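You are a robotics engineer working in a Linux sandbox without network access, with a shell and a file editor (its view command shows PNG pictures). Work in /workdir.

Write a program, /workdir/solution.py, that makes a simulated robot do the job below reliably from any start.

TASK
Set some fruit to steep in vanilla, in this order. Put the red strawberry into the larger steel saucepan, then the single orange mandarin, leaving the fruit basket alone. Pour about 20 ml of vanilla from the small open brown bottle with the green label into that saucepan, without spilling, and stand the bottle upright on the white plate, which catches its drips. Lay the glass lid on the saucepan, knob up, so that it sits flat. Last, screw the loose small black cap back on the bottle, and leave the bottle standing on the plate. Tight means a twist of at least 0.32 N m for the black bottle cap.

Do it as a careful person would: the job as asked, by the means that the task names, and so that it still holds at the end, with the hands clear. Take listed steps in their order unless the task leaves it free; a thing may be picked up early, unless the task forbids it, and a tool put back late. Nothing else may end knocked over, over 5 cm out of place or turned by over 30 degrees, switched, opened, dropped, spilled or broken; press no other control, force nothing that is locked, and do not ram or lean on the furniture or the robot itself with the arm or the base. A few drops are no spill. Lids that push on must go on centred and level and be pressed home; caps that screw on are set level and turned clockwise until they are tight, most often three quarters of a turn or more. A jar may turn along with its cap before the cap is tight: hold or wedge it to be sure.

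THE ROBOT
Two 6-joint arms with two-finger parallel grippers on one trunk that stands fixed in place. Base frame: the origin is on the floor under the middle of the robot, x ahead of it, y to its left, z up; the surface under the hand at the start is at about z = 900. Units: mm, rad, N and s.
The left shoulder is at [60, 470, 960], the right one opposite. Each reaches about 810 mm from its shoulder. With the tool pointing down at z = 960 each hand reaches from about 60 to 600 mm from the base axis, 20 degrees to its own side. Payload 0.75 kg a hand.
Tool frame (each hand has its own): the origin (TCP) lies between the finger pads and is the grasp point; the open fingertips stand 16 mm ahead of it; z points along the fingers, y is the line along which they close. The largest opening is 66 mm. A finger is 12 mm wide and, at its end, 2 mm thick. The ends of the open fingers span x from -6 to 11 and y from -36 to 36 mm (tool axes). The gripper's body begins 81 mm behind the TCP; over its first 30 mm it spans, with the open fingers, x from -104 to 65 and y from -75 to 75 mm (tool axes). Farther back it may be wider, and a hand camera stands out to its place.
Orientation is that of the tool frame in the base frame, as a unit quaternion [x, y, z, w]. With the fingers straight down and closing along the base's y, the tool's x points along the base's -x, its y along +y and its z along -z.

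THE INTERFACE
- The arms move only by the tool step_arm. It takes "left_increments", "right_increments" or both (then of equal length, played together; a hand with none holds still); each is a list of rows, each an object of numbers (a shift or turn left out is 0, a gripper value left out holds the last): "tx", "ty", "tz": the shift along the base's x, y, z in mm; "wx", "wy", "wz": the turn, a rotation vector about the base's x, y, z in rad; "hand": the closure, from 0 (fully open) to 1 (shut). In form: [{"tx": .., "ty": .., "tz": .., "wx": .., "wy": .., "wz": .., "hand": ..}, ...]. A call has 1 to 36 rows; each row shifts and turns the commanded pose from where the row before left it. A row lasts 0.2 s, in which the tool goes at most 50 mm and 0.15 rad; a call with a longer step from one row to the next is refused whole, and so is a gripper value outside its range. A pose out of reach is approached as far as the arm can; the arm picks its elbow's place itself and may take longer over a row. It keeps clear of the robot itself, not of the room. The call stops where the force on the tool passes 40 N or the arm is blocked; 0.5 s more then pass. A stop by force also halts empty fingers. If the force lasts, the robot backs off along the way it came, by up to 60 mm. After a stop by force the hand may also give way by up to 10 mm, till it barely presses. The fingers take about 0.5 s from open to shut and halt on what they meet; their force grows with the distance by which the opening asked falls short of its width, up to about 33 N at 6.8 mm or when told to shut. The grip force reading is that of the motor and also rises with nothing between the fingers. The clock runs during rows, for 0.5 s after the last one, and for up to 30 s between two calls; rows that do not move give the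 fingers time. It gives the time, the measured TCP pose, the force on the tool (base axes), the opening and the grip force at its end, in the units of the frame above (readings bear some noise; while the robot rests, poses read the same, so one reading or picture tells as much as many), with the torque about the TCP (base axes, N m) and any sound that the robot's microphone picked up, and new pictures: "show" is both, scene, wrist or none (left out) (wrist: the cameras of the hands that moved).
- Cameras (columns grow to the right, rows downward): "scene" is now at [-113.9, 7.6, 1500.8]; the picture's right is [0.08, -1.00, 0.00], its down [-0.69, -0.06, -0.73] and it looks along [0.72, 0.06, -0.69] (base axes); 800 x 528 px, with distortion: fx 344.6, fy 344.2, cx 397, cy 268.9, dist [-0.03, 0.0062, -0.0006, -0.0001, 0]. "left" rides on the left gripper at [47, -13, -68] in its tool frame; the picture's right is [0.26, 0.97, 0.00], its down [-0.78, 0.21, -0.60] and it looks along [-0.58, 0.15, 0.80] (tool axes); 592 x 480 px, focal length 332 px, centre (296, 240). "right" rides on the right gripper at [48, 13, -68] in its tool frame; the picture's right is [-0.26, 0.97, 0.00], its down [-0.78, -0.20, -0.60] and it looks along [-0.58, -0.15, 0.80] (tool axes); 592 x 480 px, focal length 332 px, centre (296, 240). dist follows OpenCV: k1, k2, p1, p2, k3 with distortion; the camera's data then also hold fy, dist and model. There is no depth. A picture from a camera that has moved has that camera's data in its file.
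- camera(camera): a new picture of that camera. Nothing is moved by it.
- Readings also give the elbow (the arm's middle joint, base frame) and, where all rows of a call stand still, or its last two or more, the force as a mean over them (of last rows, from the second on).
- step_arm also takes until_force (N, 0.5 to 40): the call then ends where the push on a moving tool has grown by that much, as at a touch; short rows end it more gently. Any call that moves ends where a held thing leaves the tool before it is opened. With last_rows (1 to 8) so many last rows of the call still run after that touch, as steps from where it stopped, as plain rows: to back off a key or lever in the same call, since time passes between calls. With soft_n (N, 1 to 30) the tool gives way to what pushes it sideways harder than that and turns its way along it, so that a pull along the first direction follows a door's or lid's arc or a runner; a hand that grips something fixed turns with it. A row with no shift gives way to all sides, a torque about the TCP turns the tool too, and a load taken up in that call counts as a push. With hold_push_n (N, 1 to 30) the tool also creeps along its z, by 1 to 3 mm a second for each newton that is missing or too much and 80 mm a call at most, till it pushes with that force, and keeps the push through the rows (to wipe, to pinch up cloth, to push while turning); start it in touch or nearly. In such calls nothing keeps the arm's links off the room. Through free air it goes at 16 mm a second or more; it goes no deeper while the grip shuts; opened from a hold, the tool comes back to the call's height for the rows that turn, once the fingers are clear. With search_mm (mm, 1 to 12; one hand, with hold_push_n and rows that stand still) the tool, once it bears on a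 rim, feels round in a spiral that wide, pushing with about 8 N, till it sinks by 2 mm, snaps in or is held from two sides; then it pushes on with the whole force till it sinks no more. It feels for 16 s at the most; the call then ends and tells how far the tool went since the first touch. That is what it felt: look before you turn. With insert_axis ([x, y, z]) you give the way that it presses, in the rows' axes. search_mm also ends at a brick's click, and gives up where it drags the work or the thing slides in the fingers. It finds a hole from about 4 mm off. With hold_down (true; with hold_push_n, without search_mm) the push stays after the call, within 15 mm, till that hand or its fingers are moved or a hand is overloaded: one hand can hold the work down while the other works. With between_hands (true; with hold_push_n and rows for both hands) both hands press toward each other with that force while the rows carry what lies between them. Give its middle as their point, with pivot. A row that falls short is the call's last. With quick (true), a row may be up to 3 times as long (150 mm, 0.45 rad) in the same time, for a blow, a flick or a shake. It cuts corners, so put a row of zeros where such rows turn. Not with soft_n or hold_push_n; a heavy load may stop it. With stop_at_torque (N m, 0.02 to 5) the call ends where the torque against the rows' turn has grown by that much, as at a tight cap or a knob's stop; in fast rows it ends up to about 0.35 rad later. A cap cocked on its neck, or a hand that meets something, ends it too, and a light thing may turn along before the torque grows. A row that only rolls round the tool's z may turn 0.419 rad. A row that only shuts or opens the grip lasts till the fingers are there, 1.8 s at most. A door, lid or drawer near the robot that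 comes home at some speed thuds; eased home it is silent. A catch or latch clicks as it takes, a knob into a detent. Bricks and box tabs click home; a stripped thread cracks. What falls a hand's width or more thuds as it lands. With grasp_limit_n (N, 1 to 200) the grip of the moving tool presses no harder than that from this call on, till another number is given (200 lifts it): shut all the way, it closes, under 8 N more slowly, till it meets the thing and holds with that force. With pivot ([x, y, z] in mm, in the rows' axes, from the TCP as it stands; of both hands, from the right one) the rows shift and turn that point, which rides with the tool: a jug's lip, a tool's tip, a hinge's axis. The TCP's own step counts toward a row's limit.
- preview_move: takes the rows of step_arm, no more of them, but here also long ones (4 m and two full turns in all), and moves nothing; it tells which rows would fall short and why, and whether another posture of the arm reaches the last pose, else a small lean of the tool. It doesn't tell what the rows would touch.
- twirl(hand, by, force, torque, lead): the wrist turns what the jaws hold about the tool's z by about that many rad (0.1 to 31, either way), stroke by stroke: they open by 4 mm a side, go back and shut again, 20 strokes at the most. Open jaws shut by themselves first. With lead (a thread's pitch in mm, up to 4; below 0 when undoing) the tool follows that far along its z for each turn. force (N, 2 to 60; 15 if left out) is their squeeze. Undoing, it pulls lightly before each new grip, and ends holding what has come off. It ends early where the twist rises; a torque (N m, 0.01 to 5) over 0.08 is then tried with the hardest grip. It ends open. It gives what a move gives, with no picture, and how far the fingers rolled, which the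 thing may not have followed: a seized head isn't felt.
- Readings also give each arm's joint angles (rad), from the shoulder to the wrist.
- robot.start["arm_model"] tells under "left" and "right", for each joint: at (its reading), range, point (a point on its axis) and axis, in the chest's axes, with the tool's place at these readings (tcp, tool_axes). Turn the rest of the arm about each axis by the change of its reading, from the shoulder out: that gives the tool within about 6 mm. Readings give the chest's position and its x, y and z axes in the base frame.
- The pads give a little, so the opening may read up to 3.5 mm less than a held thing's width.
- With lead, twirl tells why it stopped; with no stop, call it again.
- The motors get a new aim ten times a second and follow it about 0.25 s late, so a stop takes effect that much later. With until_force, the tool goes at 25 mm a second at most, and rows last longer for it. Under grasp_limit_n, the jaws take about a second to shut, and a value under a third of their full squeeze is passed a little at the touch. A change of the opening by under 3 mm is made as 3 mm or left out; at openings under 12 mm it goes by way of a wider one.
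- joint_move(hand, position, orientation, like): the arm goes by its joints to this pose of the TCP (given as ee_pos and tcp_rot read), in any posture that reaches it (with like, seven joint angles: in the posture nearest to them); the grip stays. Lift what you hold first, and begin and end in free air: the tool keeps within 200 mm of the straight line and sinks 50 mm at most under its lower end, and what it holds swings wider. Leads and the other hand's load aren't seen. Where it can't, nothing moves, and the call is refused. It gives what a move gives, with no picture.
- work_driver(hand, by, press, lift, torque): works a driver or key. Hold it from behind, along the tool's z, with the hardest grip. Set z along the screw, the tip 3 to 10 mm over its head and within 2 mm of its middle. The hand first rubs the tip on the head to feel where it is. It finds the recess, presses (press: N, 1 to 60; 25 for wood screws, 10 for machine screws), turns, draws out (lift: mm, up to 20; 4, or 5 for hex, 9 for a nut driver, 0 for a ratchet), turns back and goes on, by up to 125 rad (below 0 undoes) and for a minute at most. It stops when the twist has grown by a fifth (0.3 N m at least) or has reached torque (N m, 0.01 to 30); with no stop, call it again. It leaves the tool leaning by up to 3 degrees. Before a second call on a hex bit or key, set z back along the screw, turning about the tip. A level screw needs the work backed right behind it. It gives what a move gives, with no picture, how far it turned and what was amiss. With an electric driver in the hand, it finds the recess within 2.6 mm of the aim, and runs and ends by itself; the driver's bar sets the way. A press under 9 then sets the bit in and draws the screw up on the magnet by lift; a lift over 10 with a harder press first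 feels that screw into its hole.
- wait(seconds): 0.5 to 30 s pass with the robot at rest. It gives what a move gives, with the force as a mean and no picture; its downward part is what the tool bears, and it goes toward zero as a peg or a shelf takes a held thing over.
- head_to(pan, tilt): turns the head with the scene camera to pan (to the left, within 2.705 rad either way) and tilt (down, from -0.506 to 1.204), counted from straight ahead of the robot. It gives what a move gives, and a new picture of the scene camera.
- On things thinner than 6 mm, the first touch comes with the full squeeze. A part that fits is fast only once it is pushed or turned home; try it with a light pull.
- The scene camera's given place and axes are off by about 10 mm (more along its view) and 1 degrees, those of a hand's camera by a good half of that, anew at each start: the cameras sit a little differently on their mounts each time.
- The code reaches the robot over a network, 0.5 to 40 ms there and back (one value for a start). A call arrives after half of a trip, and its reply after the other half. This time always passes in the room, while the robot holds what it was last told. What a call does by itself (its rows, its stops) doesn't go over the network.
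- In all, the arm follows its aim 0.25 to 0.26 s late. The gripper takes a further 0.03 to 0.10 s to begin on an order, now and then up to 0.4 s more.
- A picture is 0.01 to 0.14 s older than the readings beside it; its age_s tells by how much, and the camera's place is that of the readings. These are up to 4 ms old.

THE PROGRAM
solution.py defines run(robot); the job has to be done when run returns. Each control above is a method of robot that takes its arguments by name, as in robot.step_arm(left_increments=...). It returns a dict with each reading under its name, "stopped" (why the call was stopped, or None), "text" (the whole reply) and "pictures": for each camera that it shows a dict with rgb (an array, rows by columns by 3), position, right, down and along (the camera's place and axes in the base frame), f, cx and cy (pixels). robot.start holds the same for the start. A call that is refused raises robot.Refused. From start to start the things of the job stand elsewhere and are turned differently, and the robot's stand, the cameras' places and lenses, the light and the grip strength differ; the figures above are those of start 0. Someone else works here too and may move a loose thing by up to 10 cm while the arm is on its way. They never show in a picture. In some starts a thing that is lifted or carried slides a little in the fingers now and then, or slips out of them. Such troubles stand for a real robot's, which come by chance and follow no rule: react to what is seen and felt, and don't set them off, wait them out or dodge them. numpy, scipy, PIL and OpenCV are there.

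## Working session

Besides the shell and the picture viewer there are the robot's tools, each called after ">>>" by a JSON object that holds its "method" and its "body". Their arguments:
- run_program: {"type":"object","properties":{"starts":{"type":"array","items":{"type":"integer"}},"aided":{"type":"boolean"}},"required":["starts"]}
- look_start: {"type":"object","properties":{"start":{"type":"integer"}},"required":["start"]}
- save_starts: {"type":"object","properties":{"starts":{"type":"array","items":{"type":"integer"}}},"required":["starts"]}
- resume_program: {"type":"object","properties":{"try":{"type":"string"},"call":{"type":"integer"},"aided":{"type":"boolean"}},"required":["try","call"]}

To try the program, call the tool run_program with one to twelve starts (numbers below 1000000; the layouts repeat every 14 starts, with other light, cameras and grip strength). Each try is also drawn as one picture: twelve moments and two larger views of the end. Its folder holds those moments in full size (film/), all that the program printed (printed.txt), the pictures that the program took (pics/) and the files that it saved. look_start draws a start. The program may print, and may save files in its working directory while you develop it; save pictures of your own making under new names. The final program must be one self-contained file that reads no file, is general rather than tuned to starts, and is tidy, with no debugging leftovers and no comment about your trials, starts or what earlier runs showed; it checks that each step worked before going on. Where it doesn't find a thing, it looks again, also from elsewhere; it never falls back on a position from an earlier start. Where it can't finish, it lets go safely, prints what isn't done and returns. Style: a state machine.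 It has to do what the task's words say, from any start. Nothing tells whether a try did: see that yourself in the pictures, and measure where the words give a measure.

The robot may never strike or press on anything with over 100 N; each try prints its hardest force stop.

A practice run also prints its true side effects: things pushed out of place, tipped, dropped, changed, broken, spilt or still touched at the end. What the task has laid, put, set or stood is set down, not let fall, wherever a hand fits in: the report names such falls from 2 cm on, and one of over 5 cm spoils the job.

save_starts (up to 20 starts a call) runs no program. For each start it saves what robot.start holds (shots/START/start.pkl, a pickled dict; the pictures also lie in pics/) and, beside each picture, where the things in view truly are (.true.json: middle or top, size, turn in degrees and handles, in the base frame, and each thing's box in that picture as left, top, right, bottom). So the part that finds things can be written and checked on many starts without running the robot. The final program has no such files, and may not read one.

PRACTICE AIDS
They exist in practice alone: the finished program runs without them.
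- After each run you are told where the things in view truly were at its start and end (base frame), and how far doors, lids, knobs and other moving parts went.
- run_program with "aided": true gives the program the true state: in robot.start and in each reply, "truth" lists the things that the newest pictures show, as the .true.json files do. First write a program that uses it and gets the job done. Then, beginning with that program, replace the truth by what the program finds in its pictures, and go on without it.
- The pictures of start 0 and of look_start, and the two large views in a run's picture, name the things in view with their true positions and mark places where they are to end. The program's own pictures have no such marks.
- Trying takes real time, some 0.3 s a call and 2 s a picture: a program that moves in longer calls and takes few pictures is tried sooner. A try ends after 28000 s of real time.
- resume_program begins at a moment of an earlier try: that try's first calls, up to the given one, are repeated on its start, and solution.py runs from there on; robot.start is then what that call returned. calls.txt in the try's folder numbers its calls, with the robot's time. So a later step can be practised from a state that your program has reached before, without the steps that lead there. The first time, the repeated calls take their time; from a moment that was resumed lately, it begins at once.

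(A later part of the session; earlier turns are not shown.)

```bash
cd /workdir/dev; cat parts/65_states.py
```

```text
# ----------------------------------------------------------------------------------------------
# The job as a state machine
# ----------------------------------------------------------------------------------------------

LOW_FALL = 20.0
MOST_PULLS = 5
ATTEMPTS, MOST_STEPS = 5, 90
POUR_RISE = 15.0        # how much higher the hand is while the bottle's foot swings over the rim
STROKE, MOST_STROKES = 1.2, 14
LEAST_TURN = 2.0        # a cap that binds sooner is cocked
BINDING_TWIST = 0.2
FIRM_TWIST = 0.52       # N m as read: the asked 0.32, the wrist's own friction and a margin
# The mouth's frame is turned so that the capping hand's bulk lies over the holding hand's wrist.
MOUTH = Pose(BOTTLE_HEIGHT * UP, rot_z(np.pi))
ROLL = np.array([0, 0, 0, 0, 0, 1.0])
STEPS = {"poured": "pour the vanilla", "stood": "stand the bottle on the plate",
         "covered": "lay the lid on the saucepan", "tight": "screw the cap on", "left": "leave the bottle on the plate"}


class Job(Worker):
    """Each state does one step, checks it and names the next state."""

    def __init__(self, robot):
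        super().__init__(robot)
        self.fruit = ["strawberry", "mandarin"]     # what has yet to go into the pan
        self.pan_home = None                        # where the pan stood at first
        self.pulls, self.pan_touched = 0, False
        self.planned_fall = 0.0
        self.onset = None                           # the bottle's tilt at which the vanilla began to run
        self.poured = 0.0                           # ml
        self.done = set()                           # of "calibrated", "seated" and the STEPS
        self.capper = None                          # the arm that has taken the cap
        self.cap_seat = None                        # the cap's pose, while the fingers are round it on the neck
        self.turned = 0.0                           # how far it has been turned there
        self.side = 1                               # to which side the pouring hand is turned
        self.failures = {}

    def next_state(self):
        """The state that carries on from what is done and what the hands hold."""
        loads = self.loads()
        if not self.room.places:
            return "survey" if "calibrated" in self.done else "calibrate"
        if self.pan_touched or not loads and self.drawing():
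            return "draw_pan"
        if self.fruit:
            return "lower_fruit" if self.fruit[0] in loads else "take_fruit"
        if "stood" not in self.done:
            return "take_bottle" if "bottle" not in loads else "stand_bottle" if "poured" in self.done else "pour"
        if "covered" not in self.done:
            return "lay_lid" if "lid" in loads else "take_lid"
        if "tight" in self.done:
            return "leave_bottle" if "bottle" in loads else "done" if "left" in self.done else "inspect"
        if "cap" not in loads and "seated" not in self.done:
            return "take_cap"
        if "bottle" not in loads:
            return "hold_bottle"
        return "seat_cap" if "cap" in loads else "return_to_cap" if self.cap_seat is None else "tighten_cap"

    def calibrate(self):
        turn = (0.35, 0.55, 0.2, 0.7, 0.45)[self.failures.get("calibrate", 0)]
        for hand, arm in self.arms.items():
            arm.swing(polar_pose(hand, turn * INWARD[hand], 380, 1220, 1.25))
            pictures = []
            for opening in (MAX_OPENING, 46, 26):
                arm.grip(opening)
                pictures.append(arm.picture())
                pictures[-1].clear[:] = True
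            arm.grip(MAX_OPENING)
            arm.mount = calibrate_mount(hand, pictures)
        self.done.add("calibrated")

    def survey(self):
        pictures = self.sweep(HANDS, Arm.picture, 1130 + 15 * self.failures.get("survey", 0))
        self.rig.map = CounterMap(pictures)
        pictures = [picture for picture in pictures if picture.located]
        self.rig.map.rescale(pictures, true_scale(pictures))
        note("survey", pictures)
        missing = [name for name in KINDS if self.sight(name, pictures) is None]
        if missing:
            self.room.places.clear()
            raise Trouble("not found: " + ", ".join(missing))
        self.pan_home = self.room.places["pan"]
        self.align_head()

    # ---- the fruit

    def drawing(self):
        """How to draw the pan nearer, if that is worth doing for what is still to go into it or onto it."""
        if self.pulls >= MOST_PULLS or "covered" in self.done or self.room.in_pan(self.room.places["lid"]):
            return None
        astray = self.pulls and flat_distance(self.room.places["pan"], self.pan_home) > PAN_LEEWAY + 4
        return plan_drawing(self.room, self.pan_home, -np.inf if astray else 10 if self.fruit else 55)

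    def draw_pan(self):
        """Draws the pan a little nearer by its rim; the state's next turn sees where it has got to."""
        self.seek("pan")
        self.pan_touched = False
        self.glance()
        drawing = self.drawing()
        if drawing is None:
            return
        hand, goal = drawing
        self.pulls += 1
        stance = plan_rim_pinch(self.room, hand, goal)
        if stance is None:
            raise Trouble("the pan's rim is out of reach")
        self.pan_touched = True
        stance = self.pinch("pan", stance)
        self.arms[hand].line(stance.at(goal).down, 25)
        note("drew", self.arms[hand], stance.at(goal))
        self.let_go(self.arms[hand])

    def take_fruit(self):
        name, room = self.fruit[0], self.room
        if room.in_pan(self.seek(name)):
            return self.next_fruit()
        self.glance()
        if self.drawing():
            return
        falls = {}
        for hand in HANDS:
            descent = plan_descent(room, hand, name, GRIPS[name].hold(0).place(GRIPS[name].height * UP))
            if descent:
                falls[hand] = max(descent.fall, LOW_FALL)
        if not falls:
            raise Trouble("the pan is out of reach")
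        hands = [hand for hand in falls if falls[hand] < min(falls.values()) + 4]
        grasps = list(filter(None, (plan_grasp(room, hand, name) for hand in hands)))
        if not grasps:
            return self.hand_over(name, hands[0])
        self.planned_fall = min(falls.values())
        self.take(name, min(grasps, key=lambda grasp: grasp.cost))

    def review_pan(self, arm, state):
        """Glances at the pan before the arm takes its load there; after a failure, looks more closely."""
        if self.failures.get(state):
            self.step_aside(arm)
            self.seek("pan", OTHER[arm.hand])
            self.alone(arm.hand)
        self.glance()
        return self.room.places["pan"]

    def lower_fruit(self):
        name, room = self.fruit[0], self.room
        arm = self.holder(name)
        self.review_pan(arm, "lower_fruit")
        centre = arm.held.place(GRIPS[name].height * UP)
        for _ in range(2):
            descent = plan_descent(room, arm.hand, name, centre)
            if descent is None or descent.fall > self.planned_fall + 15:
                self.set_down(arm)
                raise Trouble("the pan has moved out of this hand's reach")
            self.travel(arm, descent.poses[0])
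            self.feel_hold(arm)
            pan = room.places["pan"]
            if flat_distance(self.align(arm, "pan"), pan) < 1.5:
                break
        arm.settle(descent.poses[0], within=2)
        arm.move(arm.through(descent.poses[1:], 50))
        arm.settle(descent.poses[-1], within=3, tries=2)
        note("descended", arm, descent)
        arm.load = None
        arm.grip(min(arm.opening + 12, MAX_OPENING))
        arm.move(arm.through(descent.poses[-2::-1], 70))
        room.places[name] = at_height(descent.poses[-1].place(centre), pan[2] + PAN_FLOOR)
        if not room.in_pan(self.seek(name, arm.hand)):
            raise Trouble(f"the {name} is not in the pan")
        self.next_fruit()

    def next_fruit(self):
        self.stowed.add(self.fruit.pop(0))
        self.failures.clear()

    # ---- the vanilla

    def take_bottle(self):
        room, options = self.room, []
        self.seek("bottle")
        self.glance()
        held = GRIPS["bottle"].hold(GRIPS["bottle"].tilts[0])
        for hand in HANDS:
            for side in (-1, 1):
                pouring = plan_pouring(room, hand, held, side)
                if pouring is not None:
                    like = forearm_roll(hand, pouring.upright)
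                    grasp = plan_grasp(room, hand, "bottle", like)
                    options.append((pouring.cost + (grasp.cost if grasp else 10), hand, side, like, grasp))
        note("pour options", [(round(o[0], 1), o[1], o[2], round(o[3], 1)) for o in options])
        if not options:
            raise Trouble("the pan is out of reach")
        _, hand, self.side, like, grasp = min(options, key=lambda option: option[0])
        if grasp is None:
            return self.hand_over("bottle", hand, like)
        self.take("bottle", grasp)

    def pour(self):
        arm, room = self.holder("bottle"), self.room
        watcher = self.arms[OTHER[arm.hand]]
        self.check_hold(arm)
        if arm.held.local(GRIPS["bottle"].pinch)[2] > GRIPS["bottle"].height + 6:
            self.set_down(arm)
            raise Trouble("the bottle has slid down in the fingers")
        pan, held = self.review_pan(arm, "pour"), arm.held
        pouring = plan_pouring(room, arm.hand, held, self.side)
        if pouring is None:
            self.set_down(arm)
            raise Trouble("the pan has moved out of this hand's reach")
        self.alone(arm.hand)
        self.travel(arm, pouring.pose(0, POUR_RISE))
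        swept = np.vstack([arm.bulk()] + [pose.place(arm.skin()) for pose in pouring.poses()])
        floor = pan + PAN_FLOOR * UP + np.vstack([radius * radials(FULL_CIRCLE[::4]) for radius in (25, 45, 60, 70)])
        self.travel(watcher, plan_watch(watcher.hand, pan, floor, swept, pouring.poses()[-2].place(arm.skin())))
        self.confirm_pan(watcher, pan)
        self.check_hold(arm)
        if np.linalg.norm(arm.held.p - held.p) > 5:
            raise Trouble("the bottle has slid in the fingers")
        arm.line(pouring.pose(1.0, POUR_RISE), 70)
        arm.line(pouring.pose(1.0), 40)
        arm.settle(pouring.pose(1.0), within=4)
        self.dose(arm, watcher, pouring.way)
        self.tip(arm, pouring.way, 55, 60)
        self.rig.call("wait", seconds=1.5)
        arm.line(pouring.pose(1.0, POUR_RISE), 40)
        self.tip(arm, pouring.way, 0, 30)
        note("keep", "after", watcher.picture())

    def confirm_pan(self, watcher, planned):
        pan = self.sight("pan", [self.view(watcher)])
        if pan is None or flat_distance(pan, planned) > 12:
            raise Trouble("the pan has moved")
        return pan

    def tip(self, arm, way, degrees, speed):
        """Rolls the wrist alone till the bottle is tilted so far, at so many degrees a second."""
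        rolls = way * np.linspace(-2.2, 1.8, 101)
        tilts = np.degrees([bottle_tilt(rolled(arm.pose, roll), arm.held) for roll in rolls])
        rising = slice(tilts.argmin(), tilts.argmin() + 55)
        roll = np.interp(degrees, tilts[rising], rolls[rising])
        shares = eased(int(np.degrees(abs(roll)) / (0.2 * speed)) + 1)
        arm.move(arm.joints + np.outer(shares * roll, ROLL))

    def dose(self, arm, watcher, way):
        """Tips the bottle on in small steps till drops show in the pan, and then by the wanted amount."""
        def tilt():
            return np.degrees(bottle_tilt(arm.pose, arm.held))

        def stains():
            self.feel_hold(arm)
            bottle = (arm.pose @ arm.held).place(load_skin("bottle"))
            picture = watcher.picture()
            area = lookout.stains(picture, np.split(bottle, 2) + arm.parts()[:4])
            note("pouring", picture, tilt(), area, np.split(bottle, 2) + arm.parts()[:4])
            return area

        def run_out():
            last = self.onset + (WANTED_ML - FIRST_ML) / ML_PER_DEGREE
            for _ in range(8):
                if tilt() > last - 0.15:
                    break
                arm.roll(way * np.radians(max(0.8 * (last - tilt()), 0.2)), int(3 * (last - tilt())) + 1)
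            self.rig.call("wait", seconds=4)

        self.tip(arm, way, DRY_TILT - 5, 18)
        dry = [self.view(watcher)]
        for _ in range(2):
            arm.roll(way * np.radians(DRY_TILT - tilt()) * len(dry) / 2, 3)
            dry.append(watcher.picture())
        lookout, seen = Lookout(dry, self.room.places["pan"]), []
        note("dry", dry, self.room.places["pan"])
        while self.onset is None:
            if tilt() > LAST_TILT or len(seen) > 2 * (LAST_TILT - DRY_TILT) / TILT_STEP:
                raise Trouble("no vanilla comes from the bottle")
            arm.roll(way * np.radians(TILT_STEP))
            seen.append((tilt(), stains()))
            if seen[-1][1] > SURE_STAINS:
                self.onset = next(angle for angle, area in seen[-4:] if area > FIRST_STAINS)
        run_out()
        area = stains() if seen else np.inf
        if area < WET_STAINS:
            self.onset = None
            raise Trouble("too little vanilla shows in the pan")
        if area < HALF_STAINS:
            self.onset += WANTED_ML / 2 / ML_PER_DEGREE
            run_out()
        self.poured = FIRST_ML + ML_PER_DEGREE * (tilt() - self.onset)
        self.done.add("poured")

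    def stand_bottle(self):
        arm = self.holder("bottle")
        self.seek("plate", OTHER[arm.hand])
        self.sight("cap", [self.view(self.arms[OTHER[arm.hand]])])
        self.alone(arm.hand)
        self.glance()
        stance = plan_standing(self.room, arm.hand, arm.held, arm.joints[3])
        if stance is None:
            raise Trouble("there is no room for the bottle on the plate")
        self.put(arm, stance)
        if not self.room.on_plate(self.room.places["bottle"]):
            raise Trouble("the bottle does not stand on the plate")
        self.done.add("stood")

    # ---- the lid

    def take_lid(self):
        room, options = self.room, []
        self.seek("lid")
        self.glance()
        for hand in HANDS:
            for tilt in GRIPS["lid"].tilts:
                held = GRIPS["lid"].hold(tilt)
                laying = plan_stance(with_thing(room, "pan", None), hand, "lid", room.places["pan"] + LID_SEAT * UP, held)
                grasp = laying and plan_stance(room, hand, "lid", room.places["lid"], held,
                                               forearm_roll(hand, laying.down))
                if grasp:
                    options.append((grasp.cost + laying.cost + 1.5 * tilt, grasp))
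        if not options:
            raise Trouble("the lid is out of reach")
        self.take("lid", min(options, key=lambda option: option[0])[1])

    def lay_lid(self):
        arm, room = self.holder("lid"), self.room
        watcher = self.arms[OTHER[arm.hand]]
        seat = self.review_pan(arm, "lay_lid") + LID_SEAT * UP
        stance = plan_stance(with_thing(room, "pan", None), arm.hand, "lid", seat, arm.held, arm.joints[3])
        if stance is None:
            self.set_down(arm)
            raise Trouble("the pan has moved out of this hand's reach")
        if (bearing(arm.hand, arm.pose.p) - bearing(arm.hand, seat)) * INWARD[arm.hand] > -0.12:
            self.step_aside(arm)
        hand_points = hand_skin(arm.hand, MAX_OPENING)
        swept = np.vstack([pose.place(hand_points) for pose in (stance.down, stance.up, stance.back)]
                          + [forearm_skin(arm.hand, arm.solve(stance.up))])
        ring = stance.place + LID_RIM * radials(FULL_CIRCLE) + LID_RIM_HEIGHT * UP
        self.travel(watcher, plan_watch(watcher.hand, room.places["pan"], ring, swept, stance.down.place(hand_points)))
        stance = stance.at(self.confirm_pan(watcher, room.places["pan"]) + LID_SEAT * UP)
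        self.travel(arm, stance.up)
        for _ in range(3):
            self.hover_lid(arm, watcher, stance)
            arm.line(stance.down.shifted(-2 * UP), 20)
            note("lowered", arm, stance)
            if self.lid_sits(self.watch_lid(watcher, arm.pose @ arm.held, arm.wobble(stance.place))):
                break
        self.let_go(arm)
        lid = self.watch_lid(watcher, Pose(stance.place), np.diag([4, 4, 2, 0.03, 0.03, 0]))
        room.places["lid"] = lid.p
        if not self.lid_sits(lid):
            raise Trouble("the lid does not sit flat")
        self.stowed |= {"lid", "pan"}
        self.done.add("covered")

    def watch_lid(self, watcher, guess, basis):
        picture = self.view(watcher)
        lid, support, visible = fit_outline([picture], lid_outline, guess, basis)
        note("lid", picture, lid, self.room.places["pan"], support, visible)
        if not picture.located or support < 0.45 or visible < 0.2:
            raise Trouble("the lid is not to be seen over the pan")
        return lid

    def hover_lid(self, arm, watcher, stance):
        """Brings the lid just over the rim, and centres it by what the other hand sees."""
        near = leaned_out(arm.hand, stance.down.shifted(11 * UP))
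        for _ in range(5):
            self.feel_hold(arm)
            lid = self.watch_lid(watcher, arm.pose @ arm.held, arm.wobble(stance.place))
            arm.believe(lid @ arm.held.inverse())
            if flat_distance(lid.p, stance.place) < 1.0 and 7 < lid.p[2] - stance.place[2] < 15:
                return
            arm.line(near, 30)
            arm.settle(near, within=0.7, along=UP, point=arm.held.p)

    def lid_sits(self, lid):
        pan = self.room.places["pan"]
        return flat_distance(lid.p, pan) < 3 and lid.p[2] < pan[2] + LID_SEAT + 2

    # ---- the cap

    def take_cap(self):
        room, options = self.room, []
        self.seek("cap")
        self.glance()
        for hand in HANDS:
            grasp = plan_grasp(room, hand, "cap")
            if grasp is not None:
                options.append((grasp.cost + 10 * capping_place(room, hand)[1], grasp))
        if not options:
            self.done.discard("stood")
            raise Trouble("the bottle leaves no room to take the cap")
        self.capper = self.arms[self.take("cap", min(options, key=lambda option: option[0])[1]).hand]

    def hold_bottle(self):
        room, holder = self.room, self.arms[OTHER[self.capper.hand]]
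        aside = np.array([420, room.places["plate"][1] - 260 * INWARD[self.capper.hand], COUNTER + 75])
        waiting = Pose(aside, tool_axes(bearing(self.capper.hand, aside), 0))
        self.travel(self.capper, leaned_out(self.capper.hand, waiting))
        self.seek("plate", holder.hand)
        self.seek("bottle", holder.hand)
        bottle, _ = capping_place(room, self.capper.hand)
        stance = plan_stance(with_thing(room, "cap", None), holder.hand, "bottle", room.places["bottle"],
                             STEADYING, onward=[bottle.p, room.places["plate"] + PLATE_FLOOR * UP])
        if stance is None:
            raise Trouble("the bottle is out of reach")
        self.take("bottle", stance, lift=False)

    def facing(self, holder):
        """The turn of the held bottle about the upright."""
        axes = (holder.pose @ holder.held).R
        return Pose(R=rot_z(np.arctan2(axes[1, 0], axes[0, 0])))

    def shift_bottle(self, arm, bottle):
        """Moves the held bottle to another place and lean on the plate, barely lifting it."""
        goal = bottle @ self.facing(arm) @ arm.held.inverse()
        lift = 5 if self.room.on_plate(self.room.places["bottle"]) else 35
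        if np.linalg.norm(goal.p - arm.pose.p) > 4:
            arm.move(arm.through([arm.pose.shifted(lift * UP), goal.shifted(lift * UP)], 40))
            arm.settle(goal.shifted(3 * UP), within=2, along=UP)
        arm.line(goal.shifted(-4 * UP), 15)
        note("shifted", (arm.pose @ arm.held).p, bottle.p)
        self.room.places["bottle"] = at_height((arm.pose @ arm.held).p, bottle.p[2])

    def find_mouth(self, outline):
        """Brings the bottle within the capping hand's reach, which then looks twice at its mouth."""
        capper, holder, pictures = self.capper, self.holder("bottle"), []
        mouth = self.facing(holder) @ MOUTH
        tools = mouth @ Pose(10 * UP) @ capper.held.inverse(), mouth @ TWISTING.inverse()
        self.shift_bottle(holder, capping_place(self.room, capper.hand, tools)[0])
        guess = holder.pose @ holder.held @ MOUTH
        for side in (-18, 18):
            self.travel(capper, leaned_out(capper.hand, guess @ Pose([14, side, 30]) @ capper.held.inverse()), 80)
            pictures.append(capper.look())
            if capper.load:
                self.feel_hold(capper)
                pictures[-1] = pictures[-1].hiding((capper.pose @ capper.held).place(1.05 * load_skin("cap")))
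        pictures = [picture for picture in pictures if picture.located]
        mouth, support, visible = fit_outline(pictures, outline, guess, np.diag([4, 4, 1, 0, 0, 0])[:, :3], 0.3)
        note("mouth", pictures, guess, mouth, support, visible)
        if visible < 0.5 or capper.load and support < 0.35:
            raise Trouble("the bottle's mouth is not to be seen")
        return mouth

    def seat_cap(self):
        capper, mouth = self.capper, self.find_mouth(mouth_outline)
        self.check_hold(capper)
        axis = mouth.R[:, 2]

        def tool(height):
            return mouth @ Pose(height * UP) @ capper.held.inverse()
        capper.line(tool(10), 40)
        capper.settle(tool(5), within=1.0, along=axis, point=capper.held.p)
        capper.look()
        capper.settle(tool(4), within=0.6, along=axis, point=capper.held.p)
        for _ in range(4):
            capper.line(tool(-CAP_SEAT - 4), 15)
            self.feel_hold(capper)
            capper.look()
            depth = -mouth.local((capper.pose @ capper.held).p)[2]
            note("seating", mouth.local((capper.pose @ capper.held).p))
            if depth > CAP_SEAT - 1.5:
                break
        else:
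            raise Trouble("the cap does not go onto the neck")
        capper.load = None
        capper.grip(GRIPS["cap"].width + 10)
        self.cap_seat, self.turned = mouth @ Pose(-min(depth, CAP_SEAT + 2) * UP), 0.0
        self.done.add("seated")

    def return_to_cap(self):
        """Brings the fingers back round the cap, after they have lost it on the neck."""
        capper = self.capper
        capper.held = TWISTING
        capper.grip(MAX_OPENING)
        seat = self.find_mouth(capped_outline) @ Pose(-(CAP_SEAT + 2) * UP)
        for height in (15, 0):
            tool = seat @ Pose(height * UP) @ TWISTING.inverse()
            capper.line(leaned_out(capper.hand, tool), 40)
        capper.settle(tool, within=1.2, point=TWISTING.p)
        self.cap_seat = seat

    def feel_cap(self):
        width = self.capper.opening
        if abs(width - GRIPS["cap"].width) > 2.5:
            self.cap_seat = None
            if 10 < width < GRIPS["cap"].width:
                self.done.discard("seated")
            raise Trouble("the fingers have lost the cap" if "seated" in self.done else "the bottle's neck is bare")

    def stroke(self, way):
        """Takes the cap anew and turns it, pressing lightly. Tells whether it may have bound."""
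        capper, start = self.capper, rolled(self.cap_seat @ TWISTING.inverse(), -way * STROKE / 2)
        capper.grip(GRIPS["cap"].width + 10, rows=1)
        capper.line(start, 300)
        capper.settle(start, within=1.2, point=TWISTING.p, tries=2)
        capper.grip(0, rows=1)
        self.feel_cap()
        first = capper.joints
        pressed = capper.solve(capper.pose.shifted(-1.5 * (way > 0) * self.cap_seat.R[:, 2]))
        stopped = capper.play(pressed + np.outer(np.linspace(0, way * STROKE, 13), ROLL),
                              stop_at_torque=0.3 if way > 0 else 1.0)
        note("stroke", capper, 0, stopped)
        self.turned += capper.joints[5] - first[5]
        self.feel_cap()
        return bool(stopped) or capper.twist > BINDING_TWIST

    def wrench(self, twist):
        """Turns the cap on by small steps; tells whether it takes this twist."""
        for _ in range(14):
            self.capper.play([self.capper.joints + 0.02 * ROLL], still=3)
            note("stroke", self.capper, 0, None)
            self.feel_cap()
            if self.capper.twist > twist:
                return True
        return False

    def tighten_cap(self):
        for _ in range(MOST_STROKES):
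            self.feel_hold(self.holder("bottle"))
            if not self.stroke(1):
                continue
            if self.turned > LEAST_TURN and self.wrench(FIRM_TWIST):
                return self.done.add("tight")
            if self.turned <= LEAST_TURN and self.wrench(BINDING_TWIST + 0.1):
                break
        for _ in range(min(int(self.turned / STROKE) + 1, 5)):
            self.stroke(-1)
        self.capper.load, self.capper.held, self.cap_seat = "cap", TWISTING, None
        self.done.discard("seated")
        raise Trouble("the cap does not run on its thread")

    def leave_bottle(self):
        holder = self.holder("bottle")
        self.rise(self.arms[OTHER[holder.hand]])
        self.alone(holder.hand)
        self.shift_bottle(holder, Pose(self.room.places["plate"] + PLATE_FLOOR * UP))
        self.let_go(holder)

    def inspect(self):
        if not self.room.on_plate(self.seek("bottle")):
            self.done.discard("stood")
            raise Trouble("the bottle does not stand on the plate")
        self.done.add("left")

    # ---- when a step has not worked

    def recover(self):
        """Brings the hands into free air, without what has slipped from them."""
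        for arm in self.arms.values():
            if arm.load and not self.still_holds(arm):
                below = (arm.pose @ arm.held).p
                self.room.places[arm.load] = at_height(below, self.room.floor(arm.load, below))
                arm.load = None
        capping = "stood" in self.done and ("cap" in self.loads() or self.cap_seat is not None)
        for arm in sorted(self.arms.values(), key=lambda arm: -arm.pose.p[2]):
            if arm.load == "bottle" and "stood" not in self.done:
                self.tip(arm, 1, 0, 45)
            elif arm.load == "bottle":
                if not capping:
                    self.leave_bottle()
                continue
            self.rise(arm)

    def set_down(self, arm):
        """Stands the load where it came from, or else on a free spot."""
        name, room = arm.load, self.room
        spots = [spot for spot in (room.places[name], *room.free_spots(name))
                 if room.is_free(name, spot) and (name == "cap" or name in FRUIT or not room.on_plate(spot))]
        stance = next(filter(None, (plan_stance(room, arm.hand, name, spot, arm.held, arm.joints[3])
                                    for spot in spots)), None)
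        if stance is None:
            raise Trouble(f"there is no place to set the {name} down")
        self.alone(arm.hand)
        self.lower(arm, stance)
        self.let_go(arm)

    def clear_hands(self):
        """Sets down what is held, the bottle first, and takes the hands out of the way."""
        arms = sorted(self.arms.values(), key=lambda arm: -arm.pose.p[2])
        moves = [lambda arm=arm: self.travel(arm, self.rest_pose(arm.hand)) for arm in arms if arm.load != "bottle"]
        for arm in sorted(arms, key=lambda arm: arm.load != "bottle"):
            if arm.load:
                standing = arm.load == "bottle" and "stood" in self.done
                moves += [self.leave_bottle if standing else lambda arm=arm: self.set_down(arm),
                          lambda arm=arm: self.travel(arm, self.rest_pose(arm.hand))]
        for move in moves:
            try:
                move()
            except Trouble as trouble:
                print(f"While clearing the hands: {trouble}.")

    def left_undone(self):
        return ([f"put the {name} into the saucepan" for name in self.fruit]
                + [text for step, text in STEPS.items() if step not in self.done])

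    def work(self):
        state = self.next_state()
        for _ in range(MOST_STEPS):
            note("state", state)
            try:
                getattr(self, state)()
                state = self.next_state()
            except (Trouble, np.linalg.LinAlgError, cv2.error) as trouble:
                print(f"{state}: {trouble}")
                note("trouble", state, trouble)
                self.failures[state] = self.failures.get(state, 0) + 1
                if self.failures[state] > ATTEMPTS:
                    break
                state = "recover"
            if state == "done":
                break
        self.clear_hands()
        undone = self.left_undone()
        print("Not done: " + "; ".join(undone) + "." if undone else f"Done, with about {self.poured:.0f} ml poured.")


def run(robot):
    Job(robot).work()
```

```bash
cd /workdir/dev; cat parts/50_arms.py parts/57_gauge.py; cat devkit.py
```

```text
# ----------------------------------------------------------------------------------------------
# The arms
# ----------------------------------------------------------------------------------------------

SAG = np.array([0.0, 0.011, 0.012, 0.0, 0.0, 0.0])
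OFFSET_SPREAD = np.array([0.01, 0.008, 0.008, 0.04, 0.02, 0.03])
PLAY = np.array([0.003, 0.004, 0.004, 0.02, 0.01, 0.015])
ROW_KEYS = ("tx", "ty", "tz", "wx", "wy", "wz")
MAX_ROWS = 36
JOINT_PACE = np.array([1500, 1500, 1200, 900, 900, 700])


def jacobian(hand, q):
    pose = forward(hand, q)
    return np.transpose([pose.step_to(forward(hand, q + 1e-5 * d)) / 1e-5 for d in np.eye(6)])


def dead_band(hand, q):
    """How far each joint's command must lead before the joint overcomes its friction."""
    reach = flat_distance(arm_chain(hand, q)[1], SHOULDER[hand])
    return np.array([0.002, 0.0075 + 0.000026 * reach, 0.0055, 0.002, 0.0025, 0.002])


def eased(count):
    """Shares of a move after each row, gentle at both ends."""
    t = np.arange(1, count + 1) / count
    return t - 0.7 * np.sin(2 * np.pi * t) / (2 * np.pi)


class Rig:
    """The robot, its latest readings and the map that its cameras go by."""

    def __init__(self, robot):
        self.robot, self.readings, self.map = robot, dict(robot.start), None
        self.arms = {hand: Arm(self, hand) for hand in HANDS}

    def call(self, control, **arguments):
        try:
            reply = getattr(self.robot, control)(**arguments)
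        except self.robot.Refused as refusal:
            raise Trouble(f"{control} was refused: {refusal}") from refusal
        self.readings.update(reply)
        return reply


class Arm:
    """One arm. Its poses are true ones: the readings corrected by what its camera has seen."""

    def __init__(self, rig, hand):
        self.rig, self.hand = rig, hand
        self.mount = NOMINAL_MOUNT[hand]
        self.offset = np.zeros(6)    # true joint angles less their readings
        self.rest = np.zeros(3)      # the position error that those offsets leave
        self.load = None             # the name of the thing held
        self.held = Pose()           # its pose in the tool frame
        self.wound = np.zeros(6)     # where each joint stands in its friction's dead band

    @property
    def joints(self):
        return read_joints(self.rig.readings, self.hand) + self.offset

    @property
    def pose(self):
        return forward(self.hand, self.joints).shifted(self.rest)

    @property
    def opening(self):
        return self.rig.readings[self.hand + "_gripper_width"]

    @property
    def twist(self):
        """The torque with which the hand turns something clockwise about the tool's z."""
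        return -np.dot(self.rig.readings[self.hand + "_moment"], self.pose.R[:, 2])

    def skin(self):
        """Points on the hand and on what it holds, in the tool frame."""
        points = hand_skin(self.hand, self.opening)
        return np.vstack([points, self.held.place(load_skin(self.load))]) if self.load else points

    def bulk(self, q=None):
        """Points on the forearm, the hand and its load at these joint angles, in the base frame."""
        q = self.joints if q is None else q
        return np.vstack([forward(self.hand, q).shifted(self.rest).place(self.skin()), forearm_skin(self.hand, q)])

    def solve(self, pose):
        q = inverse(self.hand, pose.shifted(-self.rest), slack=1.0)
        if q is None:
            raise Trouble(f"the {self.hand} arm cannot reach {np.round(pose.p)}")
        return q

    def picture(self):
        reply = self.rig.call("camera", camera=self.hand)
        picture = Picture(reply["pictures"][self.hand], self.hand, self.opening)
        picture.pose = self.pose @ self.mount
        picture.mask_fingers(self.mount)
        return picture

    def look(self):
        """A picture whose pose, and the arm's with it, is corrected on the counter's speckles."""
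        picture = self.picture()
        self.rig.map.locate(picture)
        if picture.located:
            self.believe(picture.pose @ self.mount.inverse())
        return picture

    def believe(self, pose):
        weight = 1 / np.array([0.7, 0.7, 0.7, 0.001, 0.001, 0.001])
        for _ in range(2):
            J = jacobian(self.hand, self.joints) * weight[:, None]
            error = forward(self.hand, self.joints).step_to(pose) * weight
            self.offset = self.offset + np.linalg.solve(J.T @ J + np.diag(OFFSET_SPREAD**-2), J.T @ error)
        self.rest = pose.p - forward(self.hand, self.joints).p

    def wobble(self, point):
        """The basis of the errors that the arm's play leaves in the pose of a point on it."""
        turns = about(jacobian(self.hand, self.joints) * PLAY, self.pose.p, point)
        return np.c_[turns, np.eye(6)[:, :3]]

    def parts(self):
        """Clouds of points whose hulls cover the fingers, the hand, the forearm and the upper arm."""
        elbow, wrist, _ = arm_chain(self.hand, self.joints)
        points, count = self.pose.place(hand_skin(self.hand, self.opening)), len(FINGER_SKIN)
        ball = 45 * np.vstack([np.eye(3), -np.eye(3)])
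        return [points[:count], points[count:2 * count], points[2 * count:],
                np.vstack([wrist + ball, elbow + ball]), np.vstack([SHOULDER[self.hand] + ball, elbow + ball])]

    def rows_along(self, path, by_turns):
        """Rows that lead the joints through the path, ahead by their friction.

        By turns, the one of shoulder and elbow that stands still is eased first.
        """
        previous, way = self.joints, np.zeros(6)
        aims = [previous + self.wound - SAG]
        for q in path:
            idle = (q == previous) & np.array([0, 1, 1, 0, 0, 0], bool)
            if by_turns and idle.any():
                self.wound, way = np.where(idle, 0, self.wound), np.where(idle, 0, way)
                aims.append(previous + self.wound - SAG)
            turning = (np.abs(q - previous) > 0.0004) & (np.sign(q - previous) != way)
            way = np.where(turning, np.sign(q - previous), way)
            jump = 0.85 * turning * (way * dead_band(self.hand, q) - self.wound)
            self.wound = self.wound + jump
            if len(aims) == 1 and abs(jump[1]) > 0.008:
                aims.append(previous + self.wound - SAG)
            aims.append(q + self.wound - SAG)
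            previous = q
        poses = [forward(self.hand, aim - self.offset) for aim in aims]
        rows = []
        for step in (a.step_to(b) for a, b in zip(poses, poses[1:])):
            parts = int(max(np.linalg.norm(step[:3]) / 49, np.linalg.norm(step[3:]) / 0.147)) + 1
            rows += [dict(zip(ROW_KEYS, map(float, step / parts)))] * parts
        return rows, way

    def send(self, rows, **options):
        for begin in range(0, len(rows), MAX_ROWS):
            reply = self.rig.call("step_arm", **{self.hand + "_increments": rows[begin:begin + MAX_ROWS]},
                                  **options)
            if reply["stopped"]:
                self.wound = np.minimum(SAG, dead_band(self.hand, self.joints))
                return reply["stopped"]
        return None

    def play(self, path, still=1, by_turns=False, **options):
        """Moves through the path of joint angles; returns why the move was stopped, or None."""
        first = self.joints
        rows, way = self.rows_along(path, by_turns)
        rows += [{}] * still
        stopped = self.send(rows, **options)
        if stopped:
            return stopped
        band = dead_band(self.hand, self.joints)
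        farthest_back = (np.vstack([first, path]) * way).min(0)
        freed = self.joints * way - farthest_back > 0.002
        self.wound = np.where(freed, way * band, np.clip(self.wound + path[-1] - self.joints, -band, band))
        return None

    def stairs(self, path):
        """The path with shoulder and elbow taking turns, whichever raises the hand first."""
        steps = [self.joints]
        for index, q in enumerate(path):
            change = (q - steps[-1])[1:3]
            if change.prod() < 0 and min(q[2], steps[-1][2]) < 1.15:
                if np.abs(change * [2, 1]).max() < 0.05 and index < len(path) - 1:
                    continue
                steps.append(np.where(np.arange(6) == 1 + change.argmax(), steps[-1], q))
            steps.append(q)
        return np.array(steps[1:])

    def move(self, path):
        """Plays a path. An outstretched arm is often stopped by its own friction: it then goes on,
        with shoulder and elbow taking turns, for as long as that gets it further."""
        path, in_vain, least_gap = np.array(path), 0, np.inf
        stopped = self.play(path)
        while stopped:
            gaps = np.abs(path - self.joints).sum(1)
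            ahead = np.abs(np.diff(path[gaps.argmin():], axis=0)).sum() + gaps.min()
            in_vain = in_vain + 1 if ahead > least_gap - 0.01 else 0
            if "force" not in stopped or span(self.hand, self.pose) < 530 or in_vain > 2:
                raise Trouble(f"the {self.hand} arm was stopped: {stopped}")
            if gaps[-1] < 0.03:
                return
            path, least_gap = path[min(gaps.argmin() + 1, len(path) - 1):], min(ahead, least_gap)
            stopped = self.play(self.stairs(path), by_turns=True)

    def rows_for(self, goal, speed):
        step = self.pose.step_to(goal)
        return int(max(np.linalg.norm(step[:3]) / (0.2 * speed), np.linalg.norm(step[3:]) * 700 / speed)) + 1

    def arc_to(self, goal, speed, rise=0.0):
        """The joints' shortest way to the pose, with the shoulder raised by rise in its middle."""
        start, end = self.joints, self.solve(goal)
        count = max(self.rows_for(goal, speed), int((np.abs(end - start) * JOINT_PACE).max() / speed))
        shares = eased(count + int(rise * 2000 / speed))[:, None]
        bump = np.sqrt(np.abs(np.sin(np.pi * shares))) * rise * np.array([0, -1, 0, 0, 0, 0])
        return np.clip(start + shares * (end - start) + bump, JOINT_LOW - 0.15, JOINT_HIGH + 0.03)

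    def swing(self, goal, speed=200):
        self.move(self.arc_to(goal, speed))

    def line_to(self, goal, speed):
        start = self.pose
        step = start.step_to(goal)
        return [self.solve(start.nudged(share * step)) for share in eased(self.rows_for(goal, speed))]

    def through(self, poses, speed):
        """The joint angles along straight lines through the poses, at an even pace."""
        corners = np.array([self.joints] + [self.solve(pose) for pose in poses])
        places = np.array([self.pose.p] + [pose.p for pose in poses])
        lengths = np.r_[0, np.cumsum(np.linalg.norm(np.diff(places, axis=0), axis=1) + 1e-3)]
        at = lengths[-1] * eased(int(lengths[-1] / (0.2 * speed)) + 1)
        return np.transpose([np.interp(at, lengths, angles) for angles in corners.T])

    def line(self, goal, speed=100):
        self.move(self.line_to(goal, speed))

    def settle(self, goal, within=1.0, along=np.zeros(3), point=np.zeros(3), tries=5):
        """Creeps up to a near pose, leaving the smallest corrections to the wrist.

        What counts is the place of a point of the tool frame, and that hardly in the direction along.
        """
        weight = np.diag(1 / np.array([1, 1, 1, 0.012, 0.012, 0.012]))
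        weight[:3, :3] -= 0.85 * np.outer(along, along)
        weight = weight @ about(np.eye(6), goal.p, goal.place(point))
        for _ in range(tries):
            error = weight @ self.pose.step_to(goal)
            if np.linalg.norm(error[:3]) < within and np.linalg.norm(error[3:]) < 1.5 * within:
                break
            J = weight @ jacobian(self.hand, self.joints)
            reluctance = np.array([100, 150, 60, 15, 15, 15.0])
            step = np.linalg.solve(J.T @ J + np.diag(reluctance**2), J.T @ error)
            step[np.abs(step) < 0.0008] = 0
            self.move([self.joints + step])
        note("settled", self, goal, _)

    def roll(self, angle, rows=1):
        """Turns the wrist on from its last command, which small steps follow most evenly."""
        step = angle / rows * forward(self.hand, self.joints - self.offset).R[:, 2]
        self.send([dict(zip(ROW_KEYS[3:], map(float, step)))] * rows + [{}])

    def grip(self, opening, force=200, rows=3):
        """Opens or shuts the fingers; returns the opening at which they come to rest."""
        closure = float(np.clip(1 - opening / MAX_OPENING, 0, 1))
        for _ in range(2):
            if not self.send([{"hand": closure}] + [{}] * rows, grasp_limit_n=force):
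                break
        return self.opening




# ----------------------------------------------------------------------------------------------
# Measuring the vanilla: from its first drops on, the bottle gives an even amount for each degree
# ----------------------------------------------------------------------------------------------

WANTED_ML = 20.0
ML_PER_DEGREE = 4.5
DRY_TILT, LAST_TILT, TILT_STEP = 77.0, 100.0, 0.4     # degrees
FIRST_STAINS, FIRST_ML = 40.0, 3.7    # when so many square mm are stained, so much is on its way
SURE_STAINS = 200.0
WET_STAINS, HALF_STAINS = 500.0, 2300.0     # less shows that next to nothing, or about half, has come


class Lookout:
    """Compares pictures of a resting camera with some of the dry pan."""

    def __init__(self, dry_pictures, pan):
        self.dry = dry_pictures[0]
        self.before = np.min([self.lightness(picture) for picture in dry_pictures], 0)
        opening = pan + PAN_HEIGHT * UP + (PAN_INSIDE - 6) * radials(FULL_CIRCLE)
        self.inside = self.dry.clear & ~self.dry.hiding(opening).clear
        self.pixel_area = (np.linalg.norm(self.dry.pose.p - pan) / self.dry.f) ** 2

    @staticmethod
    def lightness(picture):
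        return np.log(cv2.GaussianBlur(picture.grey, (0, 0), 0.7) + 12)

    def stains(self, picture, in_front):
        """The area of the new dark spots in the pan, beside what the clouds of points in front hide."""
        self.inside &= cv2.erode(self.dry.hiding(*in_front).clear.astype(np.uint8), np.ones((15, 15))) > 0
        now = self.lightness(picture)
        shade = cv2.blur((self.before - now) * self.inside, (31, 31))
        darker = cv2.erode(self.before, np.ones((3, 3))) - now - np.maximum(shade, 0)
        return self.pixel_area * np.sum(darker[self.inside] > 0.2)
import pickle, os, time, traceback
np.set_printoptions(precision=1,suppress=True,linewidth=200)
TN={'pan':'saucepan','plate':'side plate','lid':'saucepan lid','strawberry':'strawberry','mandarin':'mandarin','bottle':'vanilla extract bottle','cap':'black bottle cap'}
LOG=[];G={}
def log(*a): LOG.append('[%d %.0f] '%(G['spy'].n,G['spy'].last.get('time',0))+' '.join(str(x) for x in a))
def say(*a): log(*a);print(LOG[-1])
class Spy:
    def __init__(s,robot): s.robot=robot;s.start=s.last=robot.start;s.Refused=robot.Refused;s.truth={};s.n=0;s.note(robot.start);s.notes=[];G['spy']=s;s.npic=0
    def note(s,r):
        for t in r.get('truth',[]) or []:
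            o=s.truth.get(t['name'])
            if o and t['name'] in TN.values() and t['name'] not in G['job'].stowed and np.linalg.norm(np.array(o['centre'])-t['centre'])>3 and t['name'] not in [TN.get(a.load) for a in G['job'].arms.values()]: log('TRUTH moved',t['name'],o['centre'],t['centre'],t.get('tilt'),'tcp',[a.pose.p for a in G['job'].arms.values()])
            s.truth[t['name']]=t
    def __getattr__(s,name):
        def f(**k):
            t0=time.time();r=getattr(s.robot,name)(**k);s.notes.append((name,time.time()-t0,r.get('time')));s.n+=1
            if 'time' in r: s.last=r
            s.note(r)
            if r.get('stopped'): log('STOP',r['stopped'][:95],'spans',[round(span(h,a.pose)) for h,a in G['job'].arms.items()])
            for l in r['text'].split('\n'):
                if 'sound' in l or 'heard' in l: say(l)
            if name=='twirl' or 'search_mm' in k: log(name,' | '.join(l for l in r['text'].split('\n') if not l.startswith(('left_','right_','chest','head','time'))))
            return r
        return f
KEEP=[]
def keep(tag,*x): KEEP.append((tag,)+x);return x[0]
def tr(name):
    t=G['spy'].truth.get(TN[name]);return t and (t['centre'],t.get('tilt'))+((t.get('yaw'),) if name=='pan' else ())
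def err(a,b): e=a.step_to(b);return '%s %s'%(e[:3],np.degrees(e[3:]))
def rel(hand=None):
    spy=G['spy']
    if not spy.truth: return ''
    spy.camera(camera=hand or [a.hand for a in G['job'].arms.values() if a.load=='cap'][0]);c,b=spy.truth[TN['cap']],spy.truth[TN['bottle']]
    return 'cap-bottle %s tilts %s %s yaws %s %s b %s'%(np.array(c['centre'])-b['centre'],c.get('tilt'),b.get('tilt'),c['yaw'],b['yaw'],b['centre'])
def note(tag,*a):
    if tag=='fit': log('    fit',a[0],a[1],a[2].p,'%.2f %.2f'%a[3:])
    elif tag=='sight':
        log('  sight',a[0],a[2],'truth',tr(a[0]),[getattr(p,'matches',0)*(1 if p.located else -1) for p in a[1]][:2])
        if len(a[1])==1: keep('sight',a[1][0],a[0],a[2],G['spy'].n)
    elif tag=='settled': log('  settled',a[0].hand,err(a[0].pose,a[1]),a[2])
    elif tag=='hold': log('  hold',a[0].load,'w%.1f'%a[0].opening,err(a[0].held,a[2]),'%.2f %.2f'%a[3:],a[1].located,tr(a[0].load));keep('hold',a[1],a[0].load,a[0].mount,a[2],G['spy'].n)
    elif tag=='took': log('  took',a[1],a[0].hand,'w%.1f'%a[0].opening,'tilt %.0f'%np.degrees(angle_between(a[2].down.R[:,2],-UP)),err(a[0].pose,a[2].down))
    elif tag=='lowered': log('  lowered',a[0].load,err(a[0].pose,a[1].down))
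    elif tag=='descended': log('  descended fall %.0f'%a[1].fall,err(a[0].pose,a[1].poses[-1]))
    elif tag=='survey':
        for p in a[0]: keep('survey',p)
    elif tag=='glance':
        log('  glance',a[0],a[1],a[2],'%.2f'%a[3])
    elif tag=='align': log('  align',a[1],a[2].located,err(Pose(a[3]),a[4]),'%.2f %.2f'%a[5:],tr(a[1]));keep('fit',a[2],a[1],a[4],G['spy'].n)
    elif tag=='lid': log('  lid seen',a[1].p-a[2],np.degrees(rotvec(rot(np.cross(UP,a[1].R[:,2])))),'%.2f %.2f'%a[3:],tr('lid'));keep('fit',a[0],'lid',a[1],G['spy'].n)
    elif tag=='mouth':
        log('  mouth',a[2].p,a[2].p-a[1].p,'%.2f %.2f'%a[3:],tr('bottle'))
        for p in a[0]: keep('fit',p,'mouth' if G['job'].capper.load else 'capped',a[2],G['spy'].n)
    elif tag=='dry':
        for p in a[0]: keep('dry',p,a[1],G['spy'].n)
    elif tag=='drew': log('  drew w%.1f'%a[0].opening,err(a[0].pose,a[1].down))
    elif tag=='pouring': log('  pouring tilt %.1f stains %.0f'%a[1:3],tr('bottle'));keep('pour',a[0],a[1],a[3],G['spy'].n)
    elif tag=='seating': log('  seating',a[0],rel())
    elif tag=='stroke': log('  stroke q5 %.2f w %.1f twist %.2f -> %.2f'%(a[0].joints[5],a[0].opening,a[1],a[0].twist),rel(a[0].hand),bool(a[2]))
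    elif tag=='state':
        log('STATE',a[0]);save_state(G['job'],a[0])
        if a[0] in G['until'] or a[0]=='recover' and G.get('strict'): raise Halt
    elif tag=='trouble': log('TROUBLE',*a)
    elif tag=='keep': keep(*a,G['spy'].n)
    else: log(' ',tag,*a)
def pack(x):
    if isinstance(x,Picture): return {**x.__dict__,'grey':None,'tones':{},'pose':(x.pose.p,x.pose.R),'clear':np.packbits(x.clear)}
    return (x.p,x.R) if isinstance(x,Pose) else x
def dump():
    pickle.dump([tuple(pack(x) for x in k) for k in KEEP],open('keep.pkl','wb'))
    open('log.txt','w').write('\n'.join(LOG)+'\n')
def freeze(x):
    if isinstance(x,(Pose,Speckles,CounterMap,Room)): return ('@',type(x).__name__,freeze(x.__dict__))
    return {k:freeze(v) for k,v in x.items()} if isinstance(x,dict) else x
def thaw(x):
    if isinstance(x,tuple) and len(x)==3 and isinstance(x[0],str) and x[0]=='@':
        c=globals()[x[1]];o=c.__new__(c);o.__dict__.update(thaw(x[2]));return o
    return {k:thaw(v) for k,v in x.items()} if isinstance(x,dict) else x
def save_state(job,state):
    if job.rig.map is None: return
    if not G.get('mapsaved'): G['mapsaved']=1;pickle.dump(freeze(job.rig.map),open('map.pkl','wb'))
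    pickle.dump(freeze({'job':{k:v for k,v in job.__dict__.items() if k not in('rig','arms','capper')},'capper':job.capper and job.capper.hand,'readings':{k:v for k,v in job.rig.readings.items() if k not in('pictures','truth')},'arms':{h:{k:v for k,v in a.__dict__.items() if k!='rig'} for h,a in job.arms.items()}}),open('state_%d.pkl'%G['spy'].n,'wb'))
def load_state(job,run,n):
    d=thaw(pickle.load(open('/workdir/runs/%s/state_%d.pkl'%(run,n),'rb')));job.__dict__.update(d['job']);job.rig.map=thaw(pickle.load(open('/workdir/runs/%s/map.pkl'%run,'rb')))
    job.rig.readings={**d['readings'],**job.rig.readings};G['spy'].n=n
    for h,a in job.arms.items(): a.__dict__.update(d['arms'][h])
    job.capper=job.arms.get(d.get('capper'))
class Halt(Exception): pass
def states(job,until=(),hook=None):
    G['until'],G['hook']=until,hook
    try: job.work()
    except Halt: log('END')
def run(robot):
    spy=Spy(robot);G['job']=job=Job(spy)
    try: body(job,spy)
    except Exception: say(traceback.format_exc()[-900:])
    finally:
        dump();print('sim %.0f s, real %.0f s'%(spy.last.get('time',0),sum(n[1] for n in spy.notes)))
```

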